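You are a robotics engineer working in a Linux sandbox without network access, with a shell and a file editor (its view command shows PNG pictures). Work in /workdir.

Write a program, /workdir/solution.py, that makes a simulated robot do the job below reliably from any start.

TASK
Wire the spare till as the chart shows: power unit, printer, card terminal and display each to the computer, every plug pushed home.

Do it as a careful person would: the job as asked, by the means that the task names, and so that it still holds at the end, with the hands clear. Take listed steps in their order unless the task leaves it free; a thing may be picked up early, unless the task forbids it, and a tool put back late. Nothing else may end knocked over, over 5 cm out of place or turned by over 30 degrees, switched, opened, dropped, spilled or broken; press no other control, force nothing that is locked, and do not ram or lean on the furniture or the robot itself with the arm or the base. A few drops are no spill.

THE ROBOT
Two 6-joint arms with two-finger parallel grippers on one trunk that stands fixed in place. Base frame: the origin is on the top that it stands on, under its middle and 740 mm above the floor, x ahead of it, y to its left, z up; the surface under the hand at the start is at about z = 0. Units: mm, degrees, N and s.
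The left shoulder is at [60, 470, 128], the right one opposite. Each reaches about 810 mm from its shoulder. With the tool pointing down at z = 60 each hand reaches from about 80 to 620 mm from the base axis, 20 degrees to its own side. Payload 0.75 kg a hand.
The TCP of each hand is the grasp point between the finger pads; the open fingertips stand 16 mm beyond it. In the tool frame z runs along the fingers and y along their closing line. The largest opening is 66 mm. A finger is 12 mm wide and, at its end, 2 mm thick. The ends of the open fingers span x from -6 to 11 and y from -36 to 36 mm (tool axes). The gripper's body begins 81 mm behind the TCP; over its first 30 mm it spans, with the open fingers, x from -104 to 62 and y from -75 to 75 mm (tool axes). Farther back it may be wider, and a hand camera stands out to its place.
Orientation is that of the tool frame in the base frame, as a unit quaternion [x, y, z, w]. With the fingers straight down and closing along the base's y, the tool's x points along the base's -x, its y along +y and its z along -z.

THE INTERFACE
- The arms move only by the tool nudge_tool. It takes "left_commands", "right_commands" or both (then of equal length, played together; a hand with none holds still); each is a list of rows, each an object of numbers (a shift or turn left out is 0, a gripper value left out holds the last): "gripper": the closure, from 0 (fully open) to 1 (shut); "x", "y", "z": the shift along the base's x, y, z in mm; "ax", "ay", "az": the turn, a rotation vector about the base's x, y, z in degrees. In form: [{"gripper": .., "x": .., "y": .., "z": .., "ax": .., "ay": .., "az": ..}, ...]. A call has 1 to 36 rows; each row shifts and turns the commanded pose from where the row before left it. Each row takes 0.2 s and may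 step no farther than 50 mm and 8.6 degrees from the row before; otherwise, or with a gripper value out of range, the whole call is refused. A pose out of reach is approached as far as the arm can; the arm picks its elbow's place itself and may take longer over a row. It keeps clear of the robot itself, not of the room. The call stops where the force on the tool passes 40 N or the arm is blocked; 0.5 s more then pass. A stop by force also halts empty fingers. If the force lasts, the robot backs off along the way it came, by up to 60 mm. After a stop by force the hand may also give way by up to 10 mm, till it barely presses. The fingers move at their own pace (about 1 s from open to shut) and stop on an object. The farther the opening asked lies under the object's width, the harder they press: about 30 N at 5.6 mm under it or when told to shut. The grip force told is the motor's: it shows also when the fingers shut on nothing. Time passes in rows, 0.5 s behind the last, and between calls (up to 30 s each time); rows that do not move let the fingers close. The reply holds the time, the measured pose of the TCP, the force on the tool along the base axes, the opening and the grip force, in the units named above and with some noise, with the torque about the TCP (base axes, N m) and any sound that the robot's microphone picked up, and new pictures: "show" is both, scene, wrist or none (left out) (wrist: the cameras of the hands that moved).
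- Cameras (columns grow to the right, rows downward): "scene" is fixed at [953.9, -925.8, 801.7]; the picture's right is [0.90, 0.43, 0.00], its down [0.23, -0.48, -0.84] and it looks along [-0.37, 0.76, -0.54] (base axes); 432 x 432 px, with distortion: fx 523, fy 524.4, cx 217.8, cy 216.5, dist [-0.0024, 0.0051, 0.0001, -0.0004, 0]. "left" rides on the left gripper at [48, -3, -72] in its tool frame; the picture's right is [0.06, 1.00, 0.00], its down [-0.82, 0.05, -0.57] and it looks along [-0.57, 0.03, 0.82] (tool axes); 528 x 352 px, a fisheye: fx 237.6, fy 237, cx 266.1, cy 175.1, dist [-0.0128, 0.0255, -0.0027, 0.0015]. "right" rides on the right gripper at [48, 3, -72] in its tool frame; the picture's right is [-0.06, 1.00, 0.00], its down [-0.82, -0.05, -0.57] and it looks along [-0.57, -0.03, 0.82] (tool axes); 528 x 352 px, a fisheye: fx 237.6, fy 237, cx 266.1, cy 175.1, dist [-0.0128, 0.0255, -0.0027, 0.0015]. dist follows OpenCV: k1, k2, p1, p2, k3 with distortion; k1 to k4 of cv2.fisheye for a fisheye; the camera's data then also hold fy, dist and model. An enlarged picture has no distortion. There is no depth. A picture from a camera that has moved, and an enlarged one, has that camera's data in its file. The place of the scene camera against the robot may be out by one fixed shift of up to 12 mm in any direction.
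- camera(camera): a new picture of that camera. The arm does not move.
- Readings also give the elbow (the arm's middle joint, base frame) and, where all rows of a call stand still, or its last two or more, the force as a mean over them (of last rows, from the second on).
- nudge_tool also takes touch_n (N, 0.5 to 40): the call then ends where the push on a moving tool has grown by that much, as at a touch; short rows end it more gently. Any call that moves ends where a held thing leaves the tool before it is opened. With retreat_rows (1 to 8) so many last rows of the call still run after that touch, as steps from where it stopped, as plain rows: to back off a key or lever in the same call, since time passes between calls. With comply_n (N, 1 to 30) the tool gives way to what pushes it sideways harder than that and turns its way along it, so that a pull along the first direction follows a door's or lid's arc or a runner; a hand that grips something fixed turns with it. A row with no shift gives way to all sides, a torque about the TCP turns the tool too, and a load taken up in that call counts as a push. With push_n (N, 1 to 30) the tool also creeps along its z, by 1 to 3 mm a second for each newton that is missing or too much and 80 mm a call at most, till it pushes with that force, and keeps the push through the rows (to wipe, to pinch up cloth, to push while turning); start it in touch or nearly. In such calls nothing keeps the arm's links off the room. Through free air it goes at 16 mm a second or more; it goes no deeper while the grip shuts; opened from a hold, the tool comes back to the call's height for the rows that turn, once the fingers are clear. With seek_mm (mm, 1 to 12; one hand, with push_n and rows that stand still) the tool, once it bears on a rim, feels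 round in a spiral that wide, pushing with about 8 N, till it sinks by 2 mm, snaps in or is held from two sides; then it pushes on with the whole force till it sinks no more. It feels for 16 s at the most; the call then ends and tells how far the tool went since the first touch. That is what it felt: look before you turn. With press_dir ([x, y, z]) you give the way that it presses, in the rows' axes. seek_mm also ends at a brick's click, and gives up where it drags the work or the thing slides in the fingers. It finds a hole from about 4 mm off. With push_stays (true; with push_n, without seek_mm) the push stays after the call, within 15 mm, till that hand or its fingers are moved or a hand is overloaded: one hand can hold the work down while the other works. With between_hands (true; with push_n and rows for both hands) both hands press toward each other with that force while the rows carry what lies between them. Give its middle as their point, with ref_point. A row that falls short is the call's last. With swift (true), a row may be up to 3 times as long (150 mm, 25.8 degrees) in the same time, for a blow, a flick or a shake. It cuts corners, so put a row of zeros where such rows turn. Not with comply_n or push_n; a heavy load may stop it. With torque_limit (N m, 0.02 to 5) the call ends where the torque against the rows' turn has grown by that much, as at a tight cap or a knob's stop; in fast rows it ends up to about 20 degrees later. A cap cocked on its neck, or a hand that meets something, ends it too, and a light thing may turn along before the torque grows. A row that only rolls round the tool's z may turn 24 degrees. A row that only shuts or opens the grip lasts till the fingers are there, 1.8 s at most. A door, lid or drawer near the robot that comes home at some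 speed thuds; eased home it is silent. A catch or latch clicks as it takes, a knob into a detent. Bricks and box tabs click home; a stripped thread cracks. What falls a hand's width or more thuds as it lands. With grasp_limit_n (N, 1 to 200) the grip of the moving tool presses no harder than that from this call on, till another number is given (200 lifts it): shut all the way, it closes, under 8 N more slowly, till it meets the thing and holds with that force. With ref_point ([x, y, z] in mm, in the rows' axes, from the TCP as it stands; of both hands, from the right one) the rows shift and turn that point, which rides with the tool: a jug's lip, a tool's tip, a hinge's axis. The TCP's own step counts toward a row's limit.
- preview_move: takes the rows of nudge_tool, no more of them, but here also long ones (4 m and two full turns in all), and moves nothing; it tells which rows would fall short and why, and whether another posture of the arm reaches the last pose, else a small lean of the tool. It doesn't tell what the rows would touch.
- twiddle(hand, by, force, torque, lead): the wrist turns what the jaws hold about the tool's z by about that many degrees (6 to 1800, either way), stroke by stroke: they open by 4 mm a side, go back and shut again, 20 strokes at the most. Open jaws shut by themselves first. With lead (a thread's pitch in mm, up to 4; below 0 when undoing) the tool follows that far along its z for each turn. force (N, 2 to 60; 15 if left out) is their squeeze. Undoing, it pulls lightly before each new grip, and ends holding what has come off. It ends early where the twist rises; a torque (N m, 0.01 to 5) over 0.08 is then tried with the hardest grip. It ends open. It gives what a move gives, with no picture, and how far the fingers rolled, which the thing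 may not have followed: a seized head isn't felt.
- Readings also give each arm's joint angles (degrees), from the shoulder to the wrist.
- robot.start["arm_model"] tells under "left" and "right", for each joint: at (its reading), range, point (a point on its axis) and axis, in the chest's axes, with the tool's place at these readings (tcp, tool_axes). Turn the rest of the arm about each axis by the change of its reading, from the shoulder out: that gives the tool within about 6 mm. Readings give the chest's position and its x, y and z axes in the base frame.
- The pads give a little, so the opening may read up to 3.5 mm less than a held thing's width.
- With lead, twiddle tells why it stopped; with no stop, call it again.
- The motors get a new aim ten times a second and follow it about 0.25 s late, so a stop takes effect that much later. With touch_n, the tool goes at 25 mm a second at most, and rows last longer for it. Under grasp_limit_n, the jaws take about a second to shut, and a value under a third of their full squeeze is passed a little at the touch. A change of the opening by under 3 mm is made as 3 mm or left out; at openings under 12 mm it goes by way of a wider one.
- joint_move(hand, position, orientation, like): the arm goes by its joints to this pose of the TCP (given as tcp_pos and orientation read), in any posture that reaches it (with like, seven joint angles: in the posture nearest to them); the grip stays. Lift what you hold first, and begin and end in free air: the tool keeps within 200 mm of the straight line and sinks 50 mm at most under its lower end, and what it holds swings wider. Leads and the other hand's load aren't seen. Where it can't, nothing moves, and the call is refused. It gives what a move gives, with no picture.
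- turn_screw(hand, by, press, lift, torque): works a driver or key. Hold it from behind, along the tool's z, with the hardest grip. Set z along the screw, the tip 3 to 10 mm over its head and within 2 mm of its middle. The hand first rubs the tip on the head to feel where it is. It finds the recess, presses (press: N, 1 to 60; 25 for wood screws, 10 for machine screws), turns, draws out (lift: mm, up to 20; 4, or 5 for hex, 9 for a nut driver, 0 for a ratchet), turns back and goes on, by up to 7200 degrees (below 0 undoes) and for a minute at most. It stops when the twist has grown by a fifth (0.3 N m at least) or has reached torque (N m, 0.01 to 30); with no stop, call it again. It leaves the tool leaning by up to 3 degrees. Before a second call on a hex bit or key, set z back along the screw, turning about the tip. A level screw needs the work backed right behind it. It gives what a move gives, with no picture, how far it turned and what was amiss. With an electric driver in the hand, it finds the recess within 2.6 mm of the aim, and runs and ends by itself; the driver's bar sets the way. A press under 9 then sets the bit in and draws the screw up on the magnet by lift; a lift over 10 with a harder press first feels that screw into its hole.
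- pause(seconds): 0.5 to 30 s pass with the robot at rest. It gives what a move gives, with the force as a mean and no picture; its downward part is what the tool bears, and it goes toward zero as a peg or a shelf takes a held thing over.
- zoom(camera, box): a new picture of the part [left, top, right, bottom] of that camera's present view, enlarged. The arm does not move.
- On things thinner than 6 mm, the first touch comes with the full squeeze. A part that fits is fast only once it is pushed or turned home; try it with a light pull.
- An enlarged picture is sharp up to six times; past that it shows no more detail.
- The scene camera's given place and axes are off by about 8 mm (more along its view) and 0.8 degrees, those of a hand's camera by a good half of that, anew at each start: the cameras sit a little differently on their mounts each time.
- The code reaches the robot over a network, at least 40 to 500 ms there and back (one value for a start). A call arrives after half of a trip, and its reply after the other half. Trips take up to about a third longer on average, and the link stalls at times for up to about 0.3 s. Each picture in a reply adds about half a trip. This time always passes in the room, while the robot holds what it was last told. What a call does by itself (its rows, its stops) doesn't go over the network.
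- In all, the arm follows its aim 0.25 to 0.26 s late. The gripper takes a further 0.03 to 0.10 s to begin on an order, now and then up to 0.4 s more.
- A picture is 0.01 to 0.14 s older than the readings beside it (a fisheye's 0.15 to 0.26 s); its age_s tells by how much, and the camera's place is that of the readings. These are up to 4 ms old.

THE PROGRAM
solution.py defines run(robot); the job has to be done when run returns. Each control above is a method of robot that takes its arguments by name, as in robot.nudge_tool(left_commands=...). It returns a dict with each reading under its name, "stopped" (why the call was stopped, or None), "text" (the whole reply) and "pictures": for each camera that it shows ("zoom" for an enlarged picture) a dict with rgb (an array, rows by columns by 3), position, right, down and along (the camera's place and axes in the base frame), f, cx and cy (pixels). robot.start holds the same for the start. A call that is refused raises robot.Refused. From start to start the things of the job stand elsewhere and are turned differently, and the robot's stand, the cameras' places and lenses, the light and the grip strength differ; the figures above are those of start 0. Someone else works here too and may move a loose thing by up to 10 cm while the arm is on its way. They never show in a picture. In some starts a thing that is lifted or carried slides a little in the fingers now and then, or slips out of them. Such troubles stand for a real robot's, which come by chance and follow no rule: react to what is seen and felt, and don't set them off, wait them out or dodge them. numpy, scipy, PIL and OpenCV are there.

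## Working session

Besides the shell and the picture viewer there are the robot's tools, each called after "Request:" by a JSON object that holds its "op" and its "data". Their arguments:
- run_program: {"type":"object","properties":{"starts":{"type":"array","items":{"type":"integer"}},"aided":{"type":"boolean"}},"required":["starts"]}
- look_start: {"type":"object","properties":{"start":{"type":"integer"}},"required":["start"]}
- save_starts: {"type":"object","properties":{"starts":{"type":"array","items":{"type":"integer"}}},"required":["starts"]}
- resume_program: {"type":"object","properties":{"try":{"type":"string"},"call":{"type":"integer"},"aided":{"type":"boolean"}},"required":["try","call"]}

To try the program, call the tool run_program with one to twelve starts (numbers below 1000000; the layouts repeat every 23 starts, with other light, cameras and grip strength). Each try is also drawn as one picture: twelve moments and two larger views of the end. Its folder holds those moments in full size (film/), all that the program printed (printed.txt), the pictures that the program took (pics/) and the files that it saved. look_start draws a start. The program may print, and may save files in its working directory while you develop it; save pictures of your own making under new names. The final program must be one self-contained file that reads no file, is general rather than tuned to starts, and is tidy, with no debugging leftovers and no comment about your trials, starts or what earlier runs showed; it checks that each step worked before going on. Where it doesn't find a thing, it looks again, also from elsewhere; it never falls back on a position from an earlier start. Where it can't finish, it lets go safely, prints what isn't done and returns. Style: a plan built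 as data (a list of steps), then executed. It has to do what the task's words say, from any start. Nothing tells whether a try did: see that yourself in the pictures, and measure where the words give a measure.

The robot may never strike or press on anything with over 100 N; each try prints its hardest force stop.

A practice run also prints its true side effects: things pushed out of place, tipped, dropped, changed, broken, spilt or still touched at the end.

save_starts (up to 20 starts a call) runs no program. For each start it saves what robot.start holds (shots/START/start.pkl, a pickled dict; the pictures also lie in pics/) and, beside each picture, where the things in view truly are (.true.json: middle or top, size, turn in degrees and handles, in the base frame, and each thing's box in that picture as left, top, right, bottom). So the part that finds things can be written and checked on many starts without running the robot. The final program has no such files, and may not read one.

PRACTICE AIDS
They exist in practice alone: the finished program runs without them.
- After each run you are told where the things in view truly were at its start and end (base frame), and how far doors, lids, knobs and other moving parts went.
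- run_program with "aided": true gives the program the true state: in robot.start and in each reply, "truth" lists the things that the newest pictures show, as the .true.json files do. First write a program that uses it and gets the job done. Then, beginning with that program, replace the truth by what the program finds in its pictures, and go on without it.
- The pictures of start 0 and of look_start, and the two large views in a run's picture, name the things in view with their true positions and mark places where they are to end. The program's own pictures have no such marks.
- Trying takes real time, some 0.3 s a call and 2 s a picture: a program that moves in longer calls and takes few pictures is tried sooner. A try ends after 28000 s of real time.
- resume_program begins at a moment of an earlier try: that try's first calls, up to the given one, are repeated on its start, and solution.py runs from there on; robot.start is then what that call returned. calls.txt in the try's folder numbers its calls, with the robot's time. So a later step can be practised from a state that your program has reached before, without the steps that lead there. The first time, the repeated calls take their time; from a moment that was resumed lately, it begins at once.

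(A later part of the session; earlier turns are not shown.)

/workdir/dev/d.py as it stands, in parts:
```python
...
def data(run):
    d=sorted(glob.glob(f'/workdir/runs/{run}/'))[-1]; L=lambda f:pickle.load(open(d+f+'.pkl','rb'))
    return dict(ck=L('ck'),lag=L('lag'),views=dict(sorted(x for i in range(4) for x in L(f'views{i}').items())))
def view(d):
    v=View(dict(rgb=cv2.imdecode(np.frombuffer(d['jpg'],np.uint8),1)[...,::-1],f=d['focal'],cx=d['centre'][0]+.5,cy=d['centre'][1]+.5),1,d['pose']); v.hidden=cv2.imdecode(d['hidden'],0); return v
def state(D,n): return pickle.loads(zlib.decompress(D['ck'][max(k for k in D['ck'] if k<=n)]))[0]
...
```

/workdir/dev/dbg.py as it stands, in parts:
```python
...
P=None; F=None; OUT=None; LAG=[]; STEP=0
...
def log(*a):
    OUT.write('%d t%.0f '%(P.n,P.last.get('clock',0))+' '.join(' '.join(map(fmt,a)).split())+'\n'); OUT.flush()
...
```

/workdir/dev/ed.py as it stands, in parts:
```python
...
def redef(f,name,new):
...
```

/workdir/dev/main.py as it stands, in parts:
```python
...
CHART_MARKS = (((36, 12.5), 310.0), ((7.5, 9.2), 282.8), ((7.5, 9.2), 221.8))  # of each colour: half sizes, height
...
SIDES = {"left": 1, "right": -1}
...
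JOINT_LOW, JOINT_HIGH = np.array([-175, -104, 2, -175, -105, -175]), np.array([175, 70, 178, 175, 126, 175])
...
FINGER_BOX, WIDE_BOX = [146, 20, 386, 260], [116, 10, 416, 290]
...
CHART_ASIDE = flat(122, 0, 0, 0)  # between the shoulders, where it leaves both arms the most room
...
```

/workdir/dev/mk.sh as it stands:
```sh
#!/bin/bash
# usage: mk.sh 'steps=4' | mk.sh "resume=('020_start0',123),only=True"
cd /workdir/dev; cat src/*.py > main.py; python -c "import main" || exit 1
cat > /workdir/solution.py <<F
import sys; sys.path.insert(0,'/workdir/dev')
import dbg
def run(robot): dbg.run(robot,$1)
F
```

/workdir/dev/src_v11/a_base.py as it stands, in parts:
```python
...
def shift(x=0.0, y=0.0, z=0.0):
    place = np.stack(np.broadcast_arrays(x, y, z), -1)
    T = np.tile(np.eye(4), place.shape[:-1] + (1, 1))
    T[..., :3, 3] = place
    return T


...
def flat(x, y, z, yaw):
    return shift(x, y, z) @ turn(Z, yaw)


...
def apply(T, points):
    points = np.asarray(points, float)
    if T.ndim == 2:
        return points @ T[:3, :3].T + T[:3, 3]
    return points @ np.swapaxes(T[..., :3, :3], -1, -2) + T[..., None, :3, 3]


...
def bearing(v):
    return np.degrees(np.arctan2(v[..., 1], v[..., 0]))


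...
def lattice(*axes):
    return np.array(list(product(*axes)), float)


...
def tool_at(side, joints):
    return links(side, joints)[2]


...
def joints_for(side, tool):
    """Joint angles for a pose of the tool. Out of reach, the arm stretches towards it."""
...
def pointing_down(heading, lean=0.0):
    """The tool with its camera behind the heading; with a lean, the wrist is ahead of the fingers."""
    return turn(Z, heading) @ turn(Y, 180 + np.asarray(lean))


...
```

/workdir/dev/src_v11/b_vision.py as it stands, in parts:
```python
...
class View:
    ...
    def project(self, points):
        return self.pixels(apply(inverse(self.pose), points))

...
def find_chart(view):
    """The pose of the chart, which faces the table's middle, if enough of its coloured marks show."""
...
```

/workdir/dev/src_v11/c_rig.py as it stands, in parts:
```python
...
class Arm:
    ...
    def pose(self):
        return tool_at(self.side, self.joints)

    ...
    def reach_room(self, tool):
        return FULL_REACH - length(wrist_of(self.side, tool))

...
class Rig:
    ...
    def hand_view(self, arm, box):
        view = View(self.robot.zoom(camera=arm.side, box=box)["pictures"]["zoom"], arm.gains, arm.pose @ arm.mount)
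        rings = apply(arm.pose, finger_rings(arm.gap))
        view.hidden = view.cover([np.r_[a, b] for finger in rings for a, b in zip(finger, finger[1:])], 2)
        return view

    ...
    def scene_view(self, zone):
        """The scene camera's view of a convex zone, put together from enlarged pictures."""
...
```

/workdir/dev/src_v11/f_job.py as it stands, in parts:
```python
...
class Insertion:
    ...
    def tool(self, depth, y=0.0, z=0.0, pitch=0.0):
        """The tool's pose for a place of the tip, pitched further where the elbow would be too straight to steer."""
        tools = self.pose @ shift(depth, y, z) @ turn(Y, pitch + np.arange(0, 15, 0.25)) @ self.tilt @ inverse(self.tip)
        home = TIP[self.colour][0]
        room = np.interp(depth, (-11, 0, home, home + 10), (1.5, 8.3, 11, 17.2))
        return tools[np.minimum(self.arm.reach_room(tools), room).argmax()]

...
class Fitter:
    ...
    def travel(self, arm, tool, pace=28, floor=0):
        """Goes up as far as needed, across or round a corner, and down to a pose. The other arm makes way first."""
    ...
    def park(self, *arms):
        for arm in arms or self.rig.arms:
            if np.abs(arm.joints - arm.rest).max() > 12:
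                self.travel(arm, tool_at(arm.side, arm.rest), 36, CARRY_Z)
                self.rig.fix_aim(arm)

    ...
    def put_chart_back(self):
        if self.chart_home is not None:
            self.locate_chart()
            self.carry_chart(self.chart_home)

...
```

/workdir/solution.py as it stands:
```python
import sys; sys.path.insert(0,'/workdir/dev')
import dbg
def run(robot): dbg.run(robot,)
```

```bash
cd /workdir/dev && cat src/c_rig.py; cat > t20.py <<'E'
from d import *
D=data('072_start291')
for n in (971,975,979,983):
    v=view(D['views'][n]); print(n, v.pose[:3,3], v.pose[:3,2], v.centre, v.project(apply(CHART_ASIDE,[[0,y,z] for y in (-150,150) for _,z in CHART_MARKS])))
E
python t20.py
```

```text
# --------------------------------------------------------------------------------------------- arms

FULL_GAP = 66.0
STIFFNESS = np.array([72, 400, 300, 50, 130, 12])  # of the joints, in N m a radian
WAIST_TORQUE = 8.6  # N m
LAG_SPREAD = np.array([.1, .5, .2, .15, .15, .1])
AIM_SCATTER = np.array([.45, .45, .45, .05, .05, .05])  # what a call adds to the aim by chance
FINGER_BOX, WIDE_BOX = [146, 20, 386, 260], [116, 10, 416, 290]


class Arm:
    """An arm's readings, its aim, and what has been learnt of its errors."""

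    def __init__(self, side, start):
        self.side = side
        self.offsets = np.zeros(6)  # true less read joint angles
        self.lag = np.array([[-.2, .5, -.3, -.3, -.3, -.2], [.2, 2.1, .7, .3, .3, .2]])  # after rising, after falling
        self.doubt = np.diag(np.r_[LAG_SPREAD, LAG_SPREAD, np.zeros(6)] ** 2)  # covariance of the lags and the aim
        self.read(start)
        self.set_aim(self.reading, 8)
        self.lens = start["pictures"][side]
        self.gains = white_gains(self.lens["rgb"])
        self.mount = inverse(self.pose) @ camera_pose(self.lens)
        self.rest = np.array([45 * SIDES[side], -12, 95, 0, 95, 0.0])

    def set_aim(self, aim, doubt):
        self.aim = aim
        self.doubt[12:], self.doubt[:, 12:] = 0, 0
        self.doubt[12:, 12:] = np.diag((doubt * AIM_SCATTER) ** 2)

    def read(self, reply):
        told = frame(Rotation.from_quat(reply[self.side + "_orientation"]), reply[self.side + "_tcp_pos"])
        joints = np.delete(reply[self.side + "_joint angles"], 2) * JOINT_SIGNS[self.side]
        J, miss = jacobian(self.side, joints), step_between(tool_at(self.side, joints), told)
        self.reading = joints + np.linalg.solve(J.T @ J + 2 * np.eye(6), J.T @ miss)
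        self.gap, self.squeeze = reply[self.side + "_grip_width"], reply[self.side + "_finger_force"]
        self.force = np.array(reply[self.side + "_ft_force"])

    @property
    def joints(self):
        return self.reading + self.offsets

    @property
    def pose(self):
        return tool_at(self.side, self.joints)

    def joint_room(self, joints):
        """Degrees left to the nearest joint limit, or to a wrist that is too straight."""
        read = joints - self.offsets
        return np.minimum(np.minimum(read - JOINT_LOW, JOINT_HIGH - read).min(-1), joints[..., 4] - 15)

    def reach_room(self, tool):
        return FULL_REACH - length(wrist_of(self.side, tool))

    def course(self, start, end, pace):
        """Joint angles, row by row, that swing the fingers round the shoulder from one posture to another."""
        a, b = tool_at(self.side, [start, end])[:, :3, 3] - shoulder(self.side)
        rows = int(np.ceil(max(length(b - a) / pace, np.abs(end - start).max() / min(7.5, pace), 1)))
        t = np.linspace(0, 1, rows + 1)[1:, None]
        joints = start + t * (end - start)
        a, b = (np.array([length(p[:2]), np.arctan2(p[1], p[0]), p[2]]) for p in (a, b))
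        radius, angle, z = (a + t * (b - a)).T
        tools = tool_at(self.side, joints)
        tools[:, :3, 3] = shoulder(self.side) + np.stack([radius * np.cos(angle), radius * np.sin(angle), z], 1)
        return joints + wrap(joints_for(self.side, tools) - joints)

    def aims_for(self, course):
        """Aims that make up for each joint's lag, and the way each joint moves last."""
        here, way, aims = self.reading, np.zeros(6), []
        for goal in course - self.offsets:
            moving = np.abs(goal - here) > 0.04
            way = np.where(moving, np.sign(goal - here), way)
            here = np.where(moving, goal, here)
            aims.append(goal - (self.lag[0] * (1 + way) + self.lag[1] * (1 - way)) / 2)
        return np.array(aims), way

    def learn(self, way, moved):
        """A Kalman filter for the lags and the aim, fed by the joints that slid to rest."""
        change = np.diag((LAG_SPREAD * min(0.05 + np.abs(moved).max() / 40, 1)) ** 2)
        self.doubt[:12, :12] += np.kron([[1, 0.6], [0.6, 1]], change)
        H = np.c_[np.diag(way > 0), np.diag(way < 0), np.linalg.pinv(jacobian(self.side, self.aim))][way != 0]
        surprise = (self.reading - self.aim)[way != 0] - H[:, :12] @ self.lag.ravel()
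        gain = self.doubt @ H.T @ inverse(H @ self.doubt @ H.T + 0.05 ** 2 * np.eye(len(H)))
        self.doubt -= gain @ H @ self.doubt
        self.lag += (gain[:12] @ surprise).reshape(2, 6)
        self.aim = self.aim + np.linalg.pinv(jacobian(self.side, self.aim)) @ gain[12:] @ surprise

    def box_round(self, point, radius):
        """The part of the hand camera's fisheye picture that shows a ball."""
        local = apply(inverse(self.pose @ self.mount), point)
        off_axis = np.arctan2(length(local[:2]), local[2])
        middle = unit(local[:2]) * off_axis * self.lens["f"] + [self.lens["cx"], self.lens["cy"]]
        half = int(np.clip(self.lens["f"] * np.arctan2(radius, length(local)), 45, 140))
        u, v = np.clip(middle, half, np.array(np.shape(self.lens["rgb"])[1::-1]) - half).astype(int).tolist()
        return [u - half, v - half, u + half, v + half]


class Rig:
    """Moves the arms and takes the pictures."""

    def __init__(self, robot):
        self.robot = robot
        self.arms = [Arm(side, robot.start) for side in SIDES]
        self.scene = robot.start["pictures"]["scene"]
        self.scene_pose, self.scene_gains = camera_pose(self.scene), white_gains(self.scene["rgb"])
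        self.sounds = ""

    def call(self, control, **arguments):
        reply = getattr(self.robot, control)(**arguments)
        for arm in self.arms:
            arm.read(reply)
        self.sounds += str(reply.get("heard", ""))
        return reply

    def heard(self, sound):
        return sound in self.sounds

    def fix_aim(self, arm):
        """Rows only shift the aim, and it strays, so it is set outright now and then, to where the arm rests."""
        aim = arm.reading - arm.lag.mean(0)
        tool = tool_at(arm.side, aim)
        try:
            reply = self.call("joint_move", hand=arm.side, position=tool[:3, 3].tolist(),
                              orientation=Rotation.from_matrix(tool[:3, :3]).as_quat().tolist(),
                              like=np.insert(aim * JOINT_SIGNS[arm.side], 2, 0).tolist())
        except self.robot.Refused:
            return
        arm.set_aim(*((arm.reading, 8) if reply["stopped"] else (aim, 1)))

    def play(self, aims, still=1):
        """Plays equally many joint aims for each arm as rows. Tells why it stopped, if it did."""
        rows = {arm: [] for arm in aims}
        for goals in zip(*aims.values()):
            goals = np.clip(goals, JOINT_LOW + 0.3, JOINT_HIGH - 0.3)
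            steps = np.array([step_between(*tool_at(arm.side, [arm.aim, goal])) for arm, goal in zip(aims, goals)])
            turned = np.abs(goals - [arm.aim for arm in aims]).max()
            parts = int(max(length(steps[:, :3]).max() / 45, length(steps[:, 3:]).max() / 8.2, turned / 3 - 4)) + 1
            for arm, goal in zip(aims, goals):
                tools = tool_at(arm.side, np.linspace(arm.aim, goal, parts + 1))
                rows[arm] += [dict(zip(("x", "y", "z", "ax", "ay", "az"), step_between(A, B).tolist()))
                              for A, B in zip(tools, tools[1:])]
                arm.aim = goal
        rows = {arm.side + "_commands": its + [{"x": 0}] * still for arm, its in rows.items()}
        for first in range(0, max(map(len, rows.values())), 36):
            stopped = self.call("nudge_tool", **{name: its[first:first + 36] for name, its in rows.items()})["stopped"]
            for arm in aims:
                arm.doubt[12:, 12:] += np.diag(AIM_SCATTER ** 2)
            if stopped:
                for arm in aims:
                    arm.set_aim(arm.reading, 8)
                return stopped
        return None

    def follow(self, courses, still=1):
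        """Moves arms along courses of true joint angles through free air, and learns their lag."""
        before = {arm: arm.reading for arm in courses}
        planned = {arm: arm.aims_for(np.asarray(course)) for arm, course in courses.items()}
        stopped = self.play({arm: aims for arm, (aims, _) in planned.items()}, still)
        if stopped:
            raise Trouble(stopped)
        for arm, (_, way) in planned.items():
            if np.abs(arm.reading - arm.aim).max() > 12:
                raise Trouble("the arm is kept off its course")
            moved = arm.reading - before[arm]
            telling = (np.abs(moved) > 0.06) & ((way == 0) | (len(courses[arm]) == 1))
            arm.learn(np.where(telling, np.sign(moved), way), moved)

    def glide(self, arm, tools, pace=10, still=1):
        """Moves through free air to a pose, or through several."""
        stops = [arm.joints, *joints_for(arm.side, tools).reshape(-1, 6)]
        self.follow({arm: np.concatenate([arm.course(a, b, pace) for a, b in zip(stops, stops[1:])])}, still)

    def settle(self, arm, tool, point, tolerance):
        """Brings a frame on the tool within a tolerance, sparing the sticky shoulder, unless the hand is held back."""
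        self.glide(arm, tool, 5)
        goal = tool @ point
        weigh = np.kron(np.eye(2), goal[:3, :3].T) / np.array(tolerance)[:, None]
        for _ in range(4):
            miss = weigh @ step_between(arm.pose @ point, goal)
            if np.abs(miss).max() < 1 or length(arm.force) > 22:
                return
            J = weigh @ jacobian(arm.side, arm.joints, point)
            for reluctance in (1e6, 1.0):
                step = np.linalg.solve(J.T @ J + np.diag([0.1, reluctance, 0.1, 0.1, 0.1, 0.1]), J.T @ miss)
                if np.abs(miss - J @ step).max() < 0.8:
                    break
            self.follow({arm: [arm.joints + step]})

    def press(self, arm, tool, point, force, rows=2):
        """Aims at a pose, and so far beyond that the soft joints exert a force at a frame on the tool.

        The arm counts as blocked when its waist lags too far, so the other joints take over from there.
        """
        joints = joints_for(arm.side, tool)
        levers = np.degrees(jacobian(arm.side, joints, point)[:3].T) / 1000
        torque = levers[0] @ force + STIFFNESS[0] * np.radians(joints[0] - arm.joints[0])
        excess = torque - np.clip(torque, -WAIST_TORQUE, WAIST_TORQUE)
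        if excess:
            sideways = (tool @ point)[:3, Y]
            force = force - sideways * np.clip(excess / (levers[0] @ sideways), -12, 12)
        aim = arm.aims_for(joints[None])[0][0] + np.degrees(levers @ force / STIFFNESS)
        stopped = self.play({arm: np.linspace(arm.aim, aim, rows + 1)[1:]}, 0)
        if stopped:
            self.fix_aim(arm)
        return stopped

    def sink(self, arm, bottom, floor):
        """Lets a tool that is on its way down go on to a height, or until it rests lightly on the floor.

        Sticky joints hold a stretched arm back even in the air, so only a greater lag tells of a touch.
        """
        give = np.interp(stretch(arm.side, arm.pose), (300, 600), (4, 12))
        down = joints_for(arm.side, shift(z=-1) @ arm.pose) - joints_for(arm.side, arm.pose)
        aimed = height = arm.pose[2, 3]
        drag = arm.force[2]
        while height > bottom + 1.5:
            step = min(give / 2, height - bottom)
            self.play({arm: [arm.aim + step * down]})
            aimed, height = aimed - step, arm.pose[2, 3]
            if height - aimed > give + max(height - floor, 0) or arm.force[2] > drag + 12 + give:
                self.play({arm: [arm.aim - (height - aimed - give / 2) * down]}, 0)
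                return

    def open(self, arms, gap):
        closure = float(np.clip(1 - gap / FULL_GAP, 0, 1))
        if self.call("nudge_tool", **{arm.side + "_commands": [{"gripper": closure}] for arm in arms})["stopped"]:
            for arm in arms:
                arm.set_aim(arm.reading, 8)

    def hand_view(self, arm, box):
        view = View(self.robot.zoom(camera=arm.side, box=box)["pictures"]["zoom"], arm.gains, arm.pose @ arm.mount)
        rings = apply(arm.pose, finger_rings(arm.gap))
        view.hidden = view.cover([np.r_[a, b] for finger in rings for a, b in zip(finger, finger[1:])], 2)
        return view

    def in_scene(self, points):
        local = apply(inverse(self.scene_pose), points)
        return (np.abs(local[..., :2]) * self.scene["f"] < local[..., 2:] * (len(self.scene["rgb"]) / 2 - 6)).all(-1)

    def scene_view(self, zone):
        """The scene camera's view of a convex zone, put together from enlarged pictures."""
        rows, columns = np.shape(self.scene["rgb"])[:2]
        whole = View({"rgb": np.zeros((4 * rows, 4 * columns, 3)), **{k: 4 * self.scene[k] for k in ("f", "cx", "cy")}},
                     1, self.scene_pose)
        wanted = whole.cover([zone])[::4, ::4]
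        whole.hidden[:] = 1
        for i, j in product(range(4), repeat=2):
            box = [j * columns // 4, i * rows // 4, (j + 1) * columns // 4, (i + 1) * rows // 4]
            if wanted[box[1]:box[3], box[0]:box[2]].mean() < 0.01:
                continue
            tile = View(self.robot.zoom(camera="scene", box=box)["pictures"]["zoom"], self.scene_gains, whole.pose)
            ratio = tile.focal / whole.focal
            corners = (np.array([[0, 0], tile.img.shape[1::-1]]) - tile.centre) / ratio + whole.centre
            (left, top), (right, bottom) = np.clip(corners + [[0], [1.5]], 0, [4 * columns, 4 * rows]).astype(int)
            uv = np.stack(np.meshgrid(range(left, right), range(top, bottom)), -1)
            whole.img[top:bottom, left:right] = cv2.remap(
                tile.img, ((uv - whole.centre) * ratio + tile.centre).astype(np.float32), None, cv2.INTER_LINEAR,
                borderMode=cv2.BORDER_REPLICATE)
            whole.hidden[top:bottom, left:right] = 0
        return whole


971 [520.08 451.5  383.29] [-0.36 -0.92 -0.16] [263.7 318.7] [[206.03 343.14]
 [204.72 332.15]
 [201.82 307.96]
 [ 91.39 341.07]
 [ 90.35 323.18]
 [ 88.11 284.3 ]]
975 [ 521.97 -451.41  382.01] [-0.37  0.92 -0.14] [263.7 318.7] [[435.2  338.8 ]
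 [436.4  320.98]
 [439.02 282.15]
 [320.72 340.17]
 [322.08 329.21]
 [325.09 305.06]]
979 [514.09 379.01 380.17] [-0.49 -0.86 -0.14] [263.7 318.7] [[232.03 333.69]
 [230.74 321.84]
 [227.92 295.77]
 [100.07 329.88]
 [ 99.24 310.53]
 [ 97.45 268.48]]
983 [ 508.43 -378.32  384.18] [-0.49  0.86 -0.15] [263.7 318.7] [[425.95 328.76]
 [426.78 309.31]
 [428.58 267.09]
 [293.99 333.61]
 [295.32 321.72]
 [298.23 295.59]]
```

```bash
cd /workdir/dev && cat > t20.py <<'E'
from d import *
D=data('072_start291'); F=state(D,964); arm=F.rig.arms[0]
for middle,x0 in (([145,0,0],450),([500,0,0],270)):
  middle=np.array(middle,float)
  for y in (400,330,260):
    for z,lean in ((380,-45),(380,-60),(380,-70),(420,-60),(440,-55),(440,-65),(340,-75)):
        place=np.array([x0,y,z]); tool=shift(*place)@pointing_down(bearing(middle-place),lean)
        j=joints_for('left',tool)
        v=view(D['views'][971]); v.pose=tool@arm.mount
        ch=flat(*middle,0)
        uv=v.project(apply(ch,[[0,yy,zz] for yy in (-340,-150,150,340) for _,zz in CHART_MARKS[:1]]))
        print(x0,y,z,lean,j.round(),round(float(arm.reach_room(tool))),uv.round().ravel())
E
python t20.py; grep -h chartfit /workdir/runs/07[12]_*/log.txt /workdir/runs/069_*/log.txt | awk '{print $NF}' | sort -n | uniq -c | head -70 | tr '\n' ' '
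```

```text
450 400 380 -45 [  5.  33.  23. -58. 142.  91.] -16 [323. 344. 291. 336. 200. 315.  71. 285.]
450 400 380 -60 [  8.  38.  23. -77. 141.  80.] -8 [327. 276. 295. 269. 201. 251.  65. 225.]
450 400 380 -70 [  9.  40.  24. -89. 139.  73.] 0 [332. 228. 299. 222. 200. 205.  54. 181.]
450 400 420 -60 [  8.  35.  23. -81. 142.  75.] -32 [328. 262. 296. 253. 202. 226.  64. 186.]
450 400 440 -55 [  7.  32.  23. -76. 143.  77.] -49 [326. 278. 294. 268. 203. 236.  71. 190.]
450 400 440 -65 [  8.  35.  23. -89. 141.  69.] -40 [331. 231. 298. 220. 201. 188.  56. 140.]
450 400 340 -75 [  9.  34.  46. -78. 137.  92.] 25 [334. 217. 300. 215. 200. 210.  54. 202.]
450 330 380 -45 [ -4.  34.  23. -57. 139.  89.] -24 [338. 342. 299. 333. 187. 309.  26. 274.]
450 330 380 -60 [ -1.  38.  23. -76. 138.  79.] -15 [342. 274. 303. 267. 188. 247.  15. 216.]
450 330 380 -70 [ -0.  41.  23. -87. 136.  73.] -6 [348. 227. 308. 221. 186. 201.   0. 172.]
450 330 420 -60 [ -1.  35.  23. -79. 138.  75.] -39 [344. 259. 305. 249. 188. 218.  14. 171.]
450 330 440 -55 [ -2.  32.  23. -74. 140.  76.] -56 [341. 275. 303. 263. 190. 227.  23. 174.]
450 330 440 -65 [ -1.  35.  23. -86. 138.  70.] -46 [347. 228. 308. 216. 187. 179.   2. 122.]
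450 330 340 -75 [  0.  37.  42. -80. 134.  89.] 19 [350. 218. 309. 216. 185. 209.   2. 199.]
450 260 380 -45 [-13.  35.  23. -56. 136.  89.] -43 [358. 339. 310. 330. 172. 303. -21. 266.]
450 260 380 -60 [-11.  39.  23. -74. 136.  80.] -34 [363. 273. 315. 265. 172. 242. -36. 208.]
450 260 380 -70 [ -9.  42.  23. -85. 134.  75.] -25 [370. 226. 320. 219. 169. 197. -56. 164.]
450 260 420 -60 [-11.  36.  23. -77. 136.  76.] -57 [365. 256. 316. 245. 172. 210. -38. 160.]
450 260 440 -55 [-11.  34.  23. -72. 137.  77.] -74 [362. 271. 314. 258. 174. 218. -26. 161.]
450 260 440 -65 [-10.  36.  23. -84. 135.  71.] -64 [369. 224. 320. 210. 170. 170. -54. 108.]
450 260 340 -75 [ -9.  47.  23. -88. 133.  77.] -2 [372. 220. 320. 217. 168. 208. -53. 196.]
270 400 380 -45 [ 21. -36. 103. -45. 100.  67.] 182 [195. 337. 222. 332. 306. 314. 440. 285.]
270 400 380 -60 [ 33. -39. 113. -62. 100.  78.] 221 [198. 268. 225. 264. 311. 253. 454. 233.]
270 400 380 -70 [ 39. -40. 120. -71. 101.  83.] 249 [197. 219. 226. 217. 316. 208. 470. 194.]
270 400 420 -60 [ 33. -36. 104. -63. 103.  72.] 184 [198. 254. 226. 247. 313. 224. 459. 185.]
270 400 440 -55 [ 29. -34.  95. -58. 105.  66.] 151 [198. 271. 225. 261. 311. 232. 451. 184.]
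270 400 440 -65 [ 36. -36. 103. -69. 105.  71.] 179 [198. 222. 226. 213. 317. 185. 474. 137.]
270 400 340 -75 [ 40. -41. 131. -75. 100.  93.] 299 [197. 209. 225. 211. 316. 217. 465. 227.]
270 330 380 -45 [-11. -39. 105. -30.  80.  41.] 188 [180. 334. 214. 327. 322. 307. 506. 271.]
270 330 380 -60 [  1. -45. 116. -49.  73.  55.] 234 [182. 265. 216. 261. 328. 247. 528. 223.]
270 330 380 -70 [  8. -49. 124. -62.  71.  65.] 266 [181. 217. 216. 214. 334. 204. 551. 187.]
270 330 420 -60 [  1. -43. 107. -47.  77.  50.] 195 [183. 250. 217. 241. 330. 215. 535. 165.]
270 330 440 -55 [ -3. -39.  98. -41.  82.  43.] 160 [183. 266. 217. 255. 327. 221. 523. 160.]
270 330 440 -65 [  5. -43. 106. -53.  78.  52.] 192 [182. 217. 217. 207. 335. 174. 558. 110.]
270 330 340 -75 [ 10. -51. 136. -71.  68.  77.] 320 [180. 208. 216. 211. 333. 218. 542. 232.]
270 260 380 -45 [-42. -35. 103.  -5.  67.   7.] 179 [159. 329. 202. 322. 343. 299. 588. 259.]
270 260 380 -60 [-40. -43. 115. -10.  48.  11.] 229 [160. 261. 204. 257. 350. 242. 622. 214.]
270 260 380 -70 [-39. -47. 123. -15.  35.  16.] 264 [158. 213. 204. 210. 358. 200. 655. 181.]
270 260 420 -60 [-40. -40. 106.  -9.  55.   9.] 191 [161. 244. 205. 235. 353. 204. 632. 147.]
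270 260 440 -55 [-41. -36.  96.  -7.  65.   7.] 155 [161. 259. 205. 247. 349. 208. 613. 137.]
270 260 440 -65 [-40. -41. 105. -10.  52.  10.] 189 [159. 210. 204. 199. 359. 161. 666.  86.]
270 260 340 -75 [-39. -51. 135. -26.  22.  27.] 319 [157. 207. 203. 210. 356. 220. 640. 238.]
      6 0.04       1 0.05       3 0.06       3 0.09       5 0.10       2 0.11       1 0.12       1 0.13       1 0.15       1 0.16       4 0.18       1 0.19       1 0.20       2 0.21       3 0.22       4 0.28       2 0.29       1 0.31       2 0.33       3 0.34       4 0.35       1 0.36       2 0.37       1 0.38       2 0.40       1 0.41       1 0.45       2 0.48       2 0.51       2 0.52       1 0.53       4 0.54       3 0.55       1 0.56       2 0.57       4 0.58       4 0.59       3 0.60       5 0.61       4 0.62       3 0.63       3 0.64       9 0.65       5 0.66       5 0.67       4 0.68      11 0.69       3 0.70       3 0.71       6 0.72      16 0.73       3 0.74      13 0.75       8 0.76       5 0.77       2 0.78       3 0.79       3 0.80       2 0.81       1 0.82       1 0.83       3 0.85 
```

```bash
cd /workdir/dev && cat dbg.py ed.py s.py; cat > t20.py <<'E'
from d import *
D=data('072_start291'); F=state(D,964); arm=F.rig.arms[0]
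for middle in ([145,0,0],[95,0,0]):
  middle=np.array(middle,float)
  for x0,y in ((390,170),(380,150),(400,200),(410,270),(390,270)):
    for z,lean in ((320,-70),(320,-80),(340,-70)):
        place=np.array([x0,y,z]); tool=shift(*place)@pointing_down(bearing(middle-place),lean)
        j=joints_for('left',tool); jc=np.clip(j,JOINT_LOW,JOINT_HIGH)
        v=view(D['views'][971]); v.pose=tool_at('left',jc)@arm.mount
        ch=flat(*middle,0)
        uv=v.project(apply(ch,[[0,yy,zz] for yy in (-340,-176,176,340) for _,zz in CHART_MARKS[:1]]+[[0,176,221]]))
        print(x0,y,z,lean,j.round(),round(float(arm.reach_room(tool))),uv.round().ravel())
E
python t20.py
```

```text
"""dev wrapper: logging, checkpoints"""
import sys,os,pickle,zlib,time,traceback,glob,json,numpy as np,cv2
import main as M
np.set_printoptions(precision=1,suppress=True,linewidth=200)
class Proxy:
    def __init__(s,robot,n=0): s._r=robot; s.start=robot.start; s.Refused=robot.Refused; s.n=n; s.last=robot.start; s.truth=None
    def __getattr__(s,name):
        f=getattr(s._r,name)
        def g(**k):
            try: r=f(**k)
            except s.Refused as e: log('REFUSED',name,str(e)[:200]); raise
            s.n+=1
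            if s.n>2200: raise SystemError('cap')
            if 'clock' in r: s.last=r
            if r.get('truth') and r.get('pictures'): s.truth=r['truth']
            if r.get('stopped') or r.get('heard'): log('  !',r.get('stopped') or '',r.get('heard',''))
            return r
        return g
P=None; F=None; OUT=None; LAG=[]; STEP=0
def fmt(a):
    if isinstance(a,np.ndarray) and a.shape==(4,4): return str(np.r_[a[:3,3],M.Rotation.from_matrix(a[:3,:3]).as_euler('xyz',degrees=True)])
    if isinstance(a,M.Arm): return a.side
    if isinstance(a,(float,np.floating)): return '%.2f'%a
    if isinstance(a,(list,tuple)): return '('+' '.join(map(fmt,a))+')'
    return str(a)
def log(*a):
    OUT.write('%d t%.0f '%(P.n,P.last.get('clock',0))+' '.join(' '.join(map(fmt,a)).split())+'\n'); OUT.flush()
M.DBG=log; M.print=lambda *a:log('PRINT',*a)
def hook(obj,name,before=None,after=None):
    f=getattr(obj,name)
    def g(*a,**k):
        if before: before(*a,**k)
        r=f(*a,**k)
        if after: after(r,*a,**k)
        return r
    g.__name__=name; setattr(obj,name,g)
def saveview(v,name):
    cv2.imwrite(f'w{P.n:04d}_{name}.jpg',np.clip(v.img,0,255).astype(np.uint8)[...,::-1],[cv2.IMWRITE_JPEG_QUALITY,94,cv2.IMWRITE_JPEG_SAMPLING_FACTOR,cv2.IMWRITE_JPEG_SAMPLING_FACTOR_444])
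    VIEWS[P.n]=dict(name=name,focal=v.focal,centre=v.centre,pose=v.pose,jpg=open(f'w{P.n:04d}_{name}.jpg','rb').read(),hidden=cv2.imencode('.png',v.hidden)[1]); os.remove(f'w{P.n:04d}_{name}.jpg')
VIEWS={}; CK={}
def checkpoint(what,*args):
    if "haul" in vars(F): return
    r=F.rig.robot; F.rig.robot=None
    CK[P.n]=zlib.compress(pickle.dumps((F,STEP,what,args)),1); F.rig.robot=r; log('CK',what)
def blank(p): return {**p,'rgb':np.zeros_like(p['rgb'])}
def truth(c):
    return [np.r_[t['centre'],M.wrap(t['yaw']+90),t.get('tilt',0)] for t in (P.truth or []) if t['name']==c+' plug']
def holdfmt(h):
    p=M.apply(h,M.PAD[:3,3]); return np.r_[p,np.degrees(np.arctan2(-h[0,2],-h[2,2])),np.degrees(h[1,2]),np.degrees(h[1,0])]
def note(kind):
    def after(r,view,*a,**k):
        if P.n in VIEWS: VIEWS[P.n].setdefault('fits',[]).append((kind,a,r))
    return after
hook(M.Rig,'hand_view',after=lambda v,rig,arm,box:(saveview(v,arm.side),VIEWS[P.n].update(tool=arm.pose,gap=arm.gap)))
hook(M.Rig,'scene_view',after=lambda v,*a:saveview(v,'scene'))
hook(M.Rig,'follow',before=lambda rig,c,*a:LAG.append({arm.side:[arm.reading] for arm in c}),after=lambda r,rig,c,*a:[LAG[-1][arm.side].extend([arm.reading,arm.aim,np.array(c[arm])[-2:]-arm.offsets,arm.lag.copy(),P.n]) for arm in c])
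WR=[]
hook(M.Rig,'call',after=lambda r,rig,c,**k:WR.append((P.n,c,r['stopped'],{a.side:(a.reading,a.aim.copy(),np.r_[a.force,r[a.side+'_ft_torque']],a.side+'_commands' in k or k.get('hand')==a.side,k.get('like')) for a in rig.arms})))
hook(M,'refine_plug',after=note('plug')); hook(M,'fit_socket',after=note('socket'))
exec(open('/workdir/dev/hooks.py').read())
def run(robot,resume=None,steps=None,only=False,exp=None):
    global P,F,OUT,STEP
    OUT=open('log.txt','w'); P=Proxy(robot); t0=time.time(); c0=time.process_time(); first=0
    try:
        if resume:
            d,n=resume; F,STEP,what,args=pickle.loads(zlib.decompress(pickle.load(open(glob.glob(f'/workdir/runs/{d}/ck.pkl')[0],'rb'))[n])); P.n=n; F.rig.robot=P; first=STEP
            globals()['ARGS']=args; vars(F).setdefault('doubtful',set())
            if what!='step' and not exp:
                try: getattr(F,what)(*args); first+=1
                except M.Trouble as t: log('PRINT trouble',t); F.let_go()
        else:
            if 'scene' not in P.start.get('pictures',{}): P.start={**P.start,'pictures':{c:robot.camera(camera=c)['pictures'][c] for c in ('scene','left','right')}}
            F=M.Fitter(P); F.rig.scene=blank(F.rig.scene)
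            for arm in F.rig.arms: arm.lens=blank(arm.lens)
        for STEP in range(first,0 if only else steps or 40):
            plan=M.SURVEY+M.wiring_plan(F.snags,STEP>=len(M.SURVEY) and F.bench.cramped)
            if STEP>=len(plan): break
            log('== STEP',STEP,plan[STEP][0]); checkpoint('step')
            if not F.attempt(*plan[STEP]): log('PRINT Not done')
        if exp: exec(open('/workdir/dev/'+exp).read(),{**vars(M),'F':F,'log':log,'truth':truth,'P':P})
        if not only: F.park(*F.rig.arms); F.bench.table_view()
    except Exception: log(traceback.format_exc())
    log('END real %.0f cpu %.0f filled %d'%(time.time()-t0,time.process_time()-c0,len(F.bench.filled)))
    pickle.dump(WR,open('wr.pkl','wb')); pickle.dump(CK,open('ck.pkl','wb')); pickle.dump(LAG,open('lag.pkl','wb')); N=list(VIEWS)
    for i in range(4): pickle.dump({n:VIEWS[n] for n in N[i::4]},open(f'views{i}.pkl','wb'))
import re
def sub(f,old,new):
    p='/workdir/dev/src/'+f+'.py'; s=open(p).read(); assert s.count(old)==1,(f,s.count(old),old[:60]); open(p,'w').write(s.replace(old,new))
def redef(f,name,new):
    "replace a whole def (method or function)"
    p='/workdir/dev/src/'+f+'.py'; L=open(p).read().split('\n'); I=[i for i,l in enumerate(L) if re.match(r'(    )?def '+re.escape(name)+r'[(,)]',l)]; assert len(I)==1,(name,I); i=I[0]
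    ind=len(L[i])-len(L[i].lstrip()); j=i+1
    while j<len(L) and (not L[j].strip() or len(L[j])-len(L[j].lstrip())>ind): j+=1
    k=j
    while not L[k-1].strip(): k-=1
    L[i:(k if new.strip() else j)]=new.strip('\n').split('\n') if new.strip() else []; open(p,'w').write('\n'.join(L))
import sys,glob,re
for d in sorted(glob.glob('/workdir/runs/'+sys.argv[1]),key=lambda d:(d.split('_start')[0],int(d.split('start')[1]))):
    o=''
    for l in open(d+'/log.txt'):
        w=l.split()
        if len(w)<3: continue
        if w[2]=='==': o+=' |%s:'%w[4]
        elif w[2]=='PICK': o+=w[3][0]
        elif w[2]=='HAUL': o+=w[3][0].upper()
        elif w[2]=='LOOK': o+='?'
        elif w[2]=='withdraw': o+='w'
        elif w[2]=='PLUG': o+='I'
        elif w[2]=='push': f=w[3]; o+=('*'+f if 'snap' in l and '*' not in o.split('I')[-1] else '')
        elif w[2]=='!' and 'stopped' in l: o+='B' if 'blocked' in l else 'F' if 'force' in l else 'S'
        elif w[2]=='PRINT': o+='(%s %s)'%(w[0],'ND' if 'Not done' in l else l.split(': ',1)[-1].strip().replace('the ','')[:26])
        elif w[2].startswith('Traceback'): o+=' CRASH '+l[-200:]
        elif w[2]=='END': o+=' '+' '.join(w[:2]+w[4:5]+w[6:])
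    print(d.split('start')[1],re.sub(r' \|\d+:(?= )','',o.replace('0:??????','0:')).replace(' |0:?????? |1: |2:',''))
390 170 320 -70 [-22.  36.  43. -73. 125.  91.] 20 [ 401.  256.  347.  254.  105.  247. -197.  239.   96.  141.]
390 170 320 -80 [-21.  37.  49. -81. 125.  92.] 29 [ 411.  209.  354.  209.   99.  208. -216.  207.   77.   84.]
390 170 340 -70 [-22.  38.  36. -76. 126.  85.] 11 [ 400.  245.  346.  241.  100.  225. -215.  204.   90.  114.]
380 150 320 -70 [-25.  38.  40. -74. 125.  89.] 16 [ 412.  257.  354.  255.   92.  248. -232.  238.   82.  135.]
380 150 320 -80 [-24.  38.  47. -81. 124.  90.] 25 [ 423.  211.  361.  211.   86.  209. -252.  207.   61.   77.]
380 150 340 -70 [-25.  40.  32. -78. 126.  82.] 7 [ 414.  246.  355.  242.   89.  224. -248.  201.   78.  106.]
400 200 320 -70 [-18.  33.  49. -71. 125.  94.] 29 [ 386.  254.  338.  253.  120.  247. -154.  240.  113.  148.]
400 200 320 -80 [-17.  34.  54. -79. 125.  95.] 38 [ 395.  207.  344.  207.  114.  207. -172.  207.   97.   91.]
400 200 340 -70 [-18.  34.  43. -74. 126.  89.] 19 [ 385.  244.  337.  241.  115.  226. -171.  207.  107.  122.]
410 270 320 -70 [ -8.  26.  60. -68. 125. 100.] 51 [358. 252. 320. 251. 149. 247. -71. 242. 145. 160.]
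410 270 320 -80 [ -7.  28.  65. -76. 126. 100.] 61 [364. 203. 324. 204. 142. 206. -90. 208. 131. 104.]
410 270 340 -70 [ -8.  27.  56. -71. 127.  96.] 41 [353. 243. 316. 241. 141. 230. -91. 215. 135. 138.]
390 270 320 -70 [ -8.  20.  70. -66. 122. 103.] 74 [355. 252. 319. 251. 147. 248. -94. 243. 143. 155.]
390 270 320 -80 [ -7.  22.  74. -74. 124. 104.] 85 [ 363.  203.  325.  204.  143.  207. -109.  211.  131.   99.]
390 270 340 -70 [ -8.  20.  66. -68. 124.  99.] 64 [ 356.  243.  320.  241.  146.  228. -103.  211.  142.  132.]
390 170 320 -70 [-23.  42.  34. -76. 130.  87.] 8 [ 380.  250.  324.  250.   93.  247. -151.  244.   82.  155.]
390 170 320 -80 [-22.  41.  41. -83. 129.  88.] 17 [ 395.  205.  335.  205.   93.  203. -156.  202.   74.   98.]
390 170 340 -70 [-23.  45.  23. -82. 131.  78.] -1 [ 374.  234.  318.  232.   78.  222. -188.  212.   64.  124.]
380 150 320 -70 [-26.  44.  29. -78. 129.  84.] 4 [ 391.  250.  331.  249.   85.  246. -171.  242.   73.  150.]
380 150 320 -80 [-25.  43.  38. -84. 128.  86.] 13 [ 409.  207.  345.  206.   88.  204. -169.  201.   67.   94.]
380 150 340 -70 [-26.  45.  23. -81. 130.  79.] -5 [ 391.  237.  330.  234.   77.  224. -198.  214.   62.  123.]
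400 200 320 -70 [-19.  38.  41. -73. 130.  92.] 17 [ 367.  251.  316.  251.  105.  248. -122.  246.   96.  162.]
400 200 320 -80 [-18.  38.  47. -81. 129.  92.] 26 [ 377.  204.  323.  204.  101.  204. -136.  204.   84.  104.]
400 200 340 -70 [-19.  40.  34. -78. 131.  85.] 8 [ 360.  237.  309.  235.   91.  227. -156.  217.   79.  135.]
410 270 320 -70 [ -9.  30.  55. -68. 130. 100.] 40 [341. 253. 300. 252. 127. 252. -68. 251. 121. 174.]
410 270 320 -80 [ -8.  31.  59. -77. 130.  99.] 49 [343. 204. 300. 205. 116. 208. -93. 211. 102. 118.]
410 270 340 -70 [ -9.  30.  50. -72. 131.  94.] 31 [333. 242. 292. 240. 114. 234. -96. 227. 105. 153.]
390 270 320 -70 [ -9.  23.  65. -66. 127. 103.] 62 [358. 252. 318. 252. 147. 248. -49. 243. 143. 167.]
390 270 320 -80 [ -8.  25.  69. -74. 128. 103.] 72 [358. 205. 316. 205. 134. 206. -77. 208. 123. 113.]
390 270 340 -70 [ -9.  24.  60. -69. 128.  99.] 52 [350. 244. 310. 242. 135. 232. -74. 221. 129. 148.]
```

```bash
cd /workdir/dev && cat > e.py <<'E'
from ed import *
redef('f_job','chart_views','''
    def chart_views(self):
        """The scene camera's view of where the chart may stand, and then each hand's, with the fingers above it."""
        middle = apply(self.bench.row, [-280, 0, 0]) * [1, 0, 0]
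        yield self.rig.scene_view(middle + lattice((-160, 160), (-400, 400), (200, 330)))
        lookouts = ((400, 200), (400, 280)) if middle[0] < 300 else ((270, 400), (270, 330))
        for (x, y), arm in product(lookouts, self.rig.arms):
            place = np.array([x, y * SIDES[arm.side], 320])
            self.travel(arm, shift(*place) @ pointing_down(bearing(middle - place), -80))
            view = self.rig.hand_view(arm, WIDE_BOX)
            self.park()
            yield view
''')
E
python e.py; cat > x_chart.py <<'E'
log('EXP')
for v in F.chart_views(): log('seen',find_chart(v))
log([ (t['name'],t.get('centre'),t.get('yaw')) for t in (P.truth or []) if 'chart' in t['name']])
F.put_chart_back()
for v in F.chart_views(): log('seen',find_chart(v))
log([ (t['name'],t.get('centre'),t.get('yaw')) for t in (P.truth or []) if 'chart' in t['name']])
E
./mk.sh "steps=3,exp='x_chart.py'"
```

```text
(no output)
```

Request:
{"op": "run_program", "data": {"starts": [291,268,302,308,307,309], "aided": true}}

```text
start 291: the program ran to its end; ended at 339 s after 159 calls; force stops 0; side effects: none; picture: runs/073_start291/film.png
truly, at the start (base frame, mm): red lead middle [488.0, 125.0, 3.0]; red plug middle [523.0, -2.0, 6.0], turned -175.0 degrees; red plug middle [476.0, -6.0, 6.0], turned -175.0 degrees; blue lead middle [617.0, 144.0, 3.0]; blue plug middle [636.0, 13.0, 6.0], turned 178.0 degrees; blue plug middle [588.0, 15.0, 6.0], turned 178.0 degrees; yellow lead middle [455.0, -346.0, 3.0]; yellow plug middle [503.0, -233.0, 6.0], turned -30.0 degrees; yellow plug middle [461.0, -209.0, 6.0], turned -30.0 degrees; green lead middle [553.0, -212.0, 3.0]; green plug middle [519.0, -85.0, 6.0], turned 23.0 degrees; green plug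 middle [475.0, -104.0, 6.0], turned 23.0 degrees; wiring chart middle [168.0, -184.0, 210.0], turned 89.0 degrees
truly, at the end (base frame, mm): red lead middle [488.0, 125.0, 3.0]; red plug middle [523.0, -2.0, 6.0], turned -175.0 degrees; red plug middle [476.0, -6.0, 6.0], turned -175.0 degrees; blue lead middle [617.0, 144.0, 3.0]; blue plug middle [636.0, 13.0, 6.0], turned 178.0 degrees; blue plug middle [588.0, 15.0, 6.0], turned 178.0 degrees; yellow lead middle [455.0, -346.0, 3.0]; yellow plug middle [503.0, -233.0, 6.0], turned -30.0 degrees; yellow plug middle [461.0, -209.0, 6.0], turned -30.0 degrees; green lead middle [553.0, -212.0, 3.0]; green plug middle [519.0, -85.0, 6.0], turned 23.0 degrees; green plug middle [475.0, -104.0, 6.0], turned 23.0 degrees

start 268: the program ran to its end; ended at 360 s after 164 calls; force stops 0; side effects: none; picture: runs/073_start268/film.png
truly, at the start (base frame, mm): red lead middle [488.0, 125.0, 3.0]; red plug middle [523.0, -2.0, 6.0], turned -175.0 degrees; red plug middle [476.0, -6.0, 6.0], turned -175.0 degrees; blue lead middle [617.0, 144.0, 3.0]; blue plug middle [636.0, 13.0, 6.0], turned 178.0 degrees; blue plug middle [588.0, 15.0, 6.0], turned 178.0 degrees; yellow lead middle [455.0, -346.0, 3.0]; yellow plug middle [503.0, -233.0, 6.0], turned -30.0 degrees; yellow plug middle [461.0, -209.0, 6.0], turned -30.0 degrees; green lead middle [553.0, -212.0, 3.0]; green plug middle [519.0, -85.0, 6.0], turned 23.0 degrees; green plug middle [475.0, -104.0, 6.0], turned 23.0 degrees; wiring chart middle [168.0, -184.0, 210.0], turned 89.0 degrees
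truly, at the end (base frame, mm): red lead middle [488.0, 125.0, 3.0]; red plug middle [523.0, -2.0, 6.0], turned -175.0 degrees; red plug middle [476.0, -6.0, 6.0], turned -175.0 degrees; blue lead middle [617.0, 144.0, 3.0]; blue plug middle [636.0, 13.0, 6.0], turned 178.0 degrees; blue plug middle [588.0, 15.0, 6.0], turned 178.0 degrees; yellow lead middle [455.0, -346.0, 3.0]; yellow plug middle [503.0, -233.0, 6.0], turned -30.0 degrees; yellow plug middle [461.0, -209.0, 6.0], turned -30.0 degrees; green lead middle [553.0, -212.0, 3.0]; green plug middle [519.0, -85.0, 6.0], turned 23.0 degrees; green plug middle [475.0, -104.0, 6.0], turned 23.0 degrees

start 302: the program ran to its end; ended at 316 s after 159 calls; force stops 0; side effects: none; picture: runs/073_start302/film.png
truly, at the start (base frame, mm): red lead middle [459.0, 30.0, 3.0]; red plug middle [511.0, -83.0, 6.0], turned -153.0 degrees; red plug middle [468.0, -105.0, 6.0], turned -153.0 degrees; blue lead middle [600.0, 164.0, 3.0]; blue plug middle [626.0, 34.0, 6.0], turned -179.0 degrees; blue plug middle [578.0, 33.0, 6.0], turned -179.0 degrees; yellow lead middle [475.0, -337.0, 4.0]; yellow plug middle [498.0, -207.0, 6.0], turned -5.0 degrees; yellow plug middle [452.0, -205.0, 6.0], turned 0.0 degrees; green lead middle [545.0, -327.0, 4.0]; green plug middle [619.0, -219.0, 6.0], turned -26.0 degrees; green plug middle [578.0, -198.0, 6.0], turned -19.0 degrees; wiring chart middle [173.0, -184.0, 210.0], turned 77.0 degrees
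truly, at the end (base frame, mm): red lead middle [459.0, 30.0, 3.0]; red plug middle [511.0, -83.0, 6.0], turned -153.0 degrees; red plug middle [468.0, -105.0, 6.0], turned -153.0 degrees; blue lead middle [600.0, 164.0, 3.0]; blue plug middle [626.0, 34.0, 6.0], turned -179.0 degrees; blue plug middle [578.0, 33.0, 6.0], turned -179.0 degrees; yellow lead middle [475.0, -337.0, 4.0]; yellow plug middle [498.0, -207.0, 6.0], turned -5.0 degrees; yellow plug middle [452.0, -205.0, 6.0], turned 0.0 degrees; green lead middle [545.0, -327.0, 4.0]; green plug middle [619.0, -219.0, 6.0], turned -26.0 degrees; green plug middle [578.0, -198.0, 6.0], turned -19.0 degrees

start 308: the program ran to its end; ended at 179 s after 118 calls; force stops 0; side effects: none; picture: runs/073_start308/film.png
truly, at the start (base frame, mm): red lead middle [115.0, -237.0, 3.0]; red plug middle [91.0, -107.0, 6.0], turned 0.0 degrees; red plug middle [139.0, -107.0, 6.0], turned 0.0 degrees; blue lead middle [29.0, -233.0, 3.0]; blue plug middle [5.0, -104.0, 6.0], turned 0.0 degrees; blue plug middle [53.0, -104.0, 6.0], turned 0.0 degrees; yellow lead middle [146.0, 227.0, 3.0]; yellow plug middle [105.0, 108.0, 6.0], turned 157.0 degrees; yellow plug middle [150.0, 89.0, 6.0], turned 157.0 degrees; green lead middle [-17.0, 244.0, 3.0]; green plug middle [-31.0, 113.0, 6.0], turned -175.0 degrees; green plug middle [17.0, 117.0, 6.0], turned -175.0 degrees; wiring chart middle [472.0, 43.0, 210.0], turned -88.0 degrees
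truly, at the end (base frame, mm): red lead middle [115.0, -237.0, 3.0]; red plug middle [91.0, -107.0, 6.0], turned 0.0 degrees; red plug middle [139.0, -107.0, 6.0], turned 0.0 degrees; blue lead middle [29.0, -233.0, 3.0]; blue plug middle [5.0, -104.0, 6.0], turned 0.0 degrees; blue plug middle [53.0, -104.0, 6.0], turned 0.0 degrees; yellow lead middle [146.0, 227.0, 3.0]; yellow plug middle [105.0, 108.0, 6.0], turned 157.0 degrees; yellow plug middle [150.0, 89.0, 6.0], turned 157.0 degrees; green lead middle [-17.0, 244.0, 3.0]; green plug middle [-31.0, 113.0, 6.0], turned -175.0 degrees; green plug middle [17.0, 117.0, 6.0], turned -175.0 degrees

start 307: the program ran to its end; ended at 222 s after 114 calls; force stops 0; side effects: none; picture: runs/073_start307/film.png
truly, at the start (base frame, mm): red lead middle [572.0, 209.0, 3.0]; red plug middle [518.0, 92.0, 6.0], turned 151.0 degrees; red plug middle [479.0, 113.0, 6.0], turned 144.0 degrees; blue lead middle [639.0, 193.0, 4.0]; blue plug middle [629.0, 61.0, 6.0], turned 167.0 degrees; blue plug middle [582.0, 74.0, 6.0], turned 164.0 degrees; yellow lead middle [553.0, -314.0, 3.0]; yellow plug middle [541.0, -181.0, 6.0], turned 16.0 degrees; yellow plug middle [495.0, -194.0, 6.0], turned 16.0 degrees; green lead middle [519.0, -186.0, 4.0]; green plug middle [583.0, -71.0, 6.0], turned -16.0 degrees; green plug middle [537.0, -58.0, 6.0], turned -16.0 degrees; wiring chart middle [135.0, -19.0, 210.0], turned 88.0 degrees
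truly, at the end (base frame, mm): red lead middle [572.0, 209.0, 3.0]; red plug middle [518.0, 92.0, 6.0], turned 151.0 degrees; red plug middle [479.0, 113.0, 6.0], turned 144.0 degrees; blue lead middle [639.0, 193.0, 4.0]; blue plug middle [629.0, 61.0, 6.0], turned 167.0 degrees; blue plug middle [582.0, 74.0, 6.0], turned 164.0 degrees; yellow lead middle [553.0, -314.0, 3.0]; yellow plug middle [541.0, -181.0, 6.0], turned 16.0 degrees; yellow plug middle [495.0, -194.0, 6.0], turned 16.0 degrees; green lead middle [519.0, -186.0, 4.0]; green plug middle [583.0, -71.0, 6.0], turned -16.0 degrees; green plug middle [537.0, -58.0, 6.0], turned -16.0 degrees

start 309: the program ran to its end; ended at 234 s after 122 calls; force stops 0; side effects: none; picture: runs/073_start309/film.png
truly, at the start (base frame, mm): red lead middle [509.0, 74.0, 3.0]; red plug middle [547.0, -52.0, 6.0], turned -174.0 degrees; red plug middle [499.0, -58.0, 6.0], turned -174.0 degrees; blue lead middle [589.0, 242.0, 3.0]; blue plug middle [630.0, 116.0, 6.0], turned -173.0 degrees; blue plug middle [582.0, 110.0, 6.0], turned -173.0 degrees; yellow lead middle [497.0, -326.0, 3.0]; yellow plug middle [487.0, -193.0, 6.0], turned 15.0 degrees; yellow plug middle [440.0, -205.0, 6.0], turned 15.0 degrees; green lead middle [651.0, -328.0, 2.0]; green plug middle [623.0, -199.0, 6.0], turned 23.0 degrees; green plug middle [578.0, -218.0, 6.0], turned 23.0 degrees; wiring chart middle [168.0, -125.0, 210.0], turned 88.0 degrees
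truly, at the end (base frame, mm): red lead middle [509.0, 74.0, 3.0]; red plug middle [547.0, -52.0, 6.0], turned -174.0 degrees; red plug middle [499.0, -58.0, 6.0], turned -174.0 degrees; blue lead middle [589.0, 242.0, 3.0]; blue plug middle [630.0, 116.0, 6.0], turned -173.0 degrees; blue plug middle [582.0, 110.0, 6.0], turned -173.0 degrees; yellow lead middle [497.0, -326.0, 3.0]; yellow plug middle [487.0, -193.0, 6.0], turned 15.0 degrees; yellow plug middle [440.0, -205.0, 6.0], turned 15.0 degrees; green lead middle [651.0, -328.0, 2.0]; green plug middle [623.0, -199.0, 6.0], turned 23.0 degrees; green plug middle [578.0, -218.0, 6.0], turned 23.0 degrees
```

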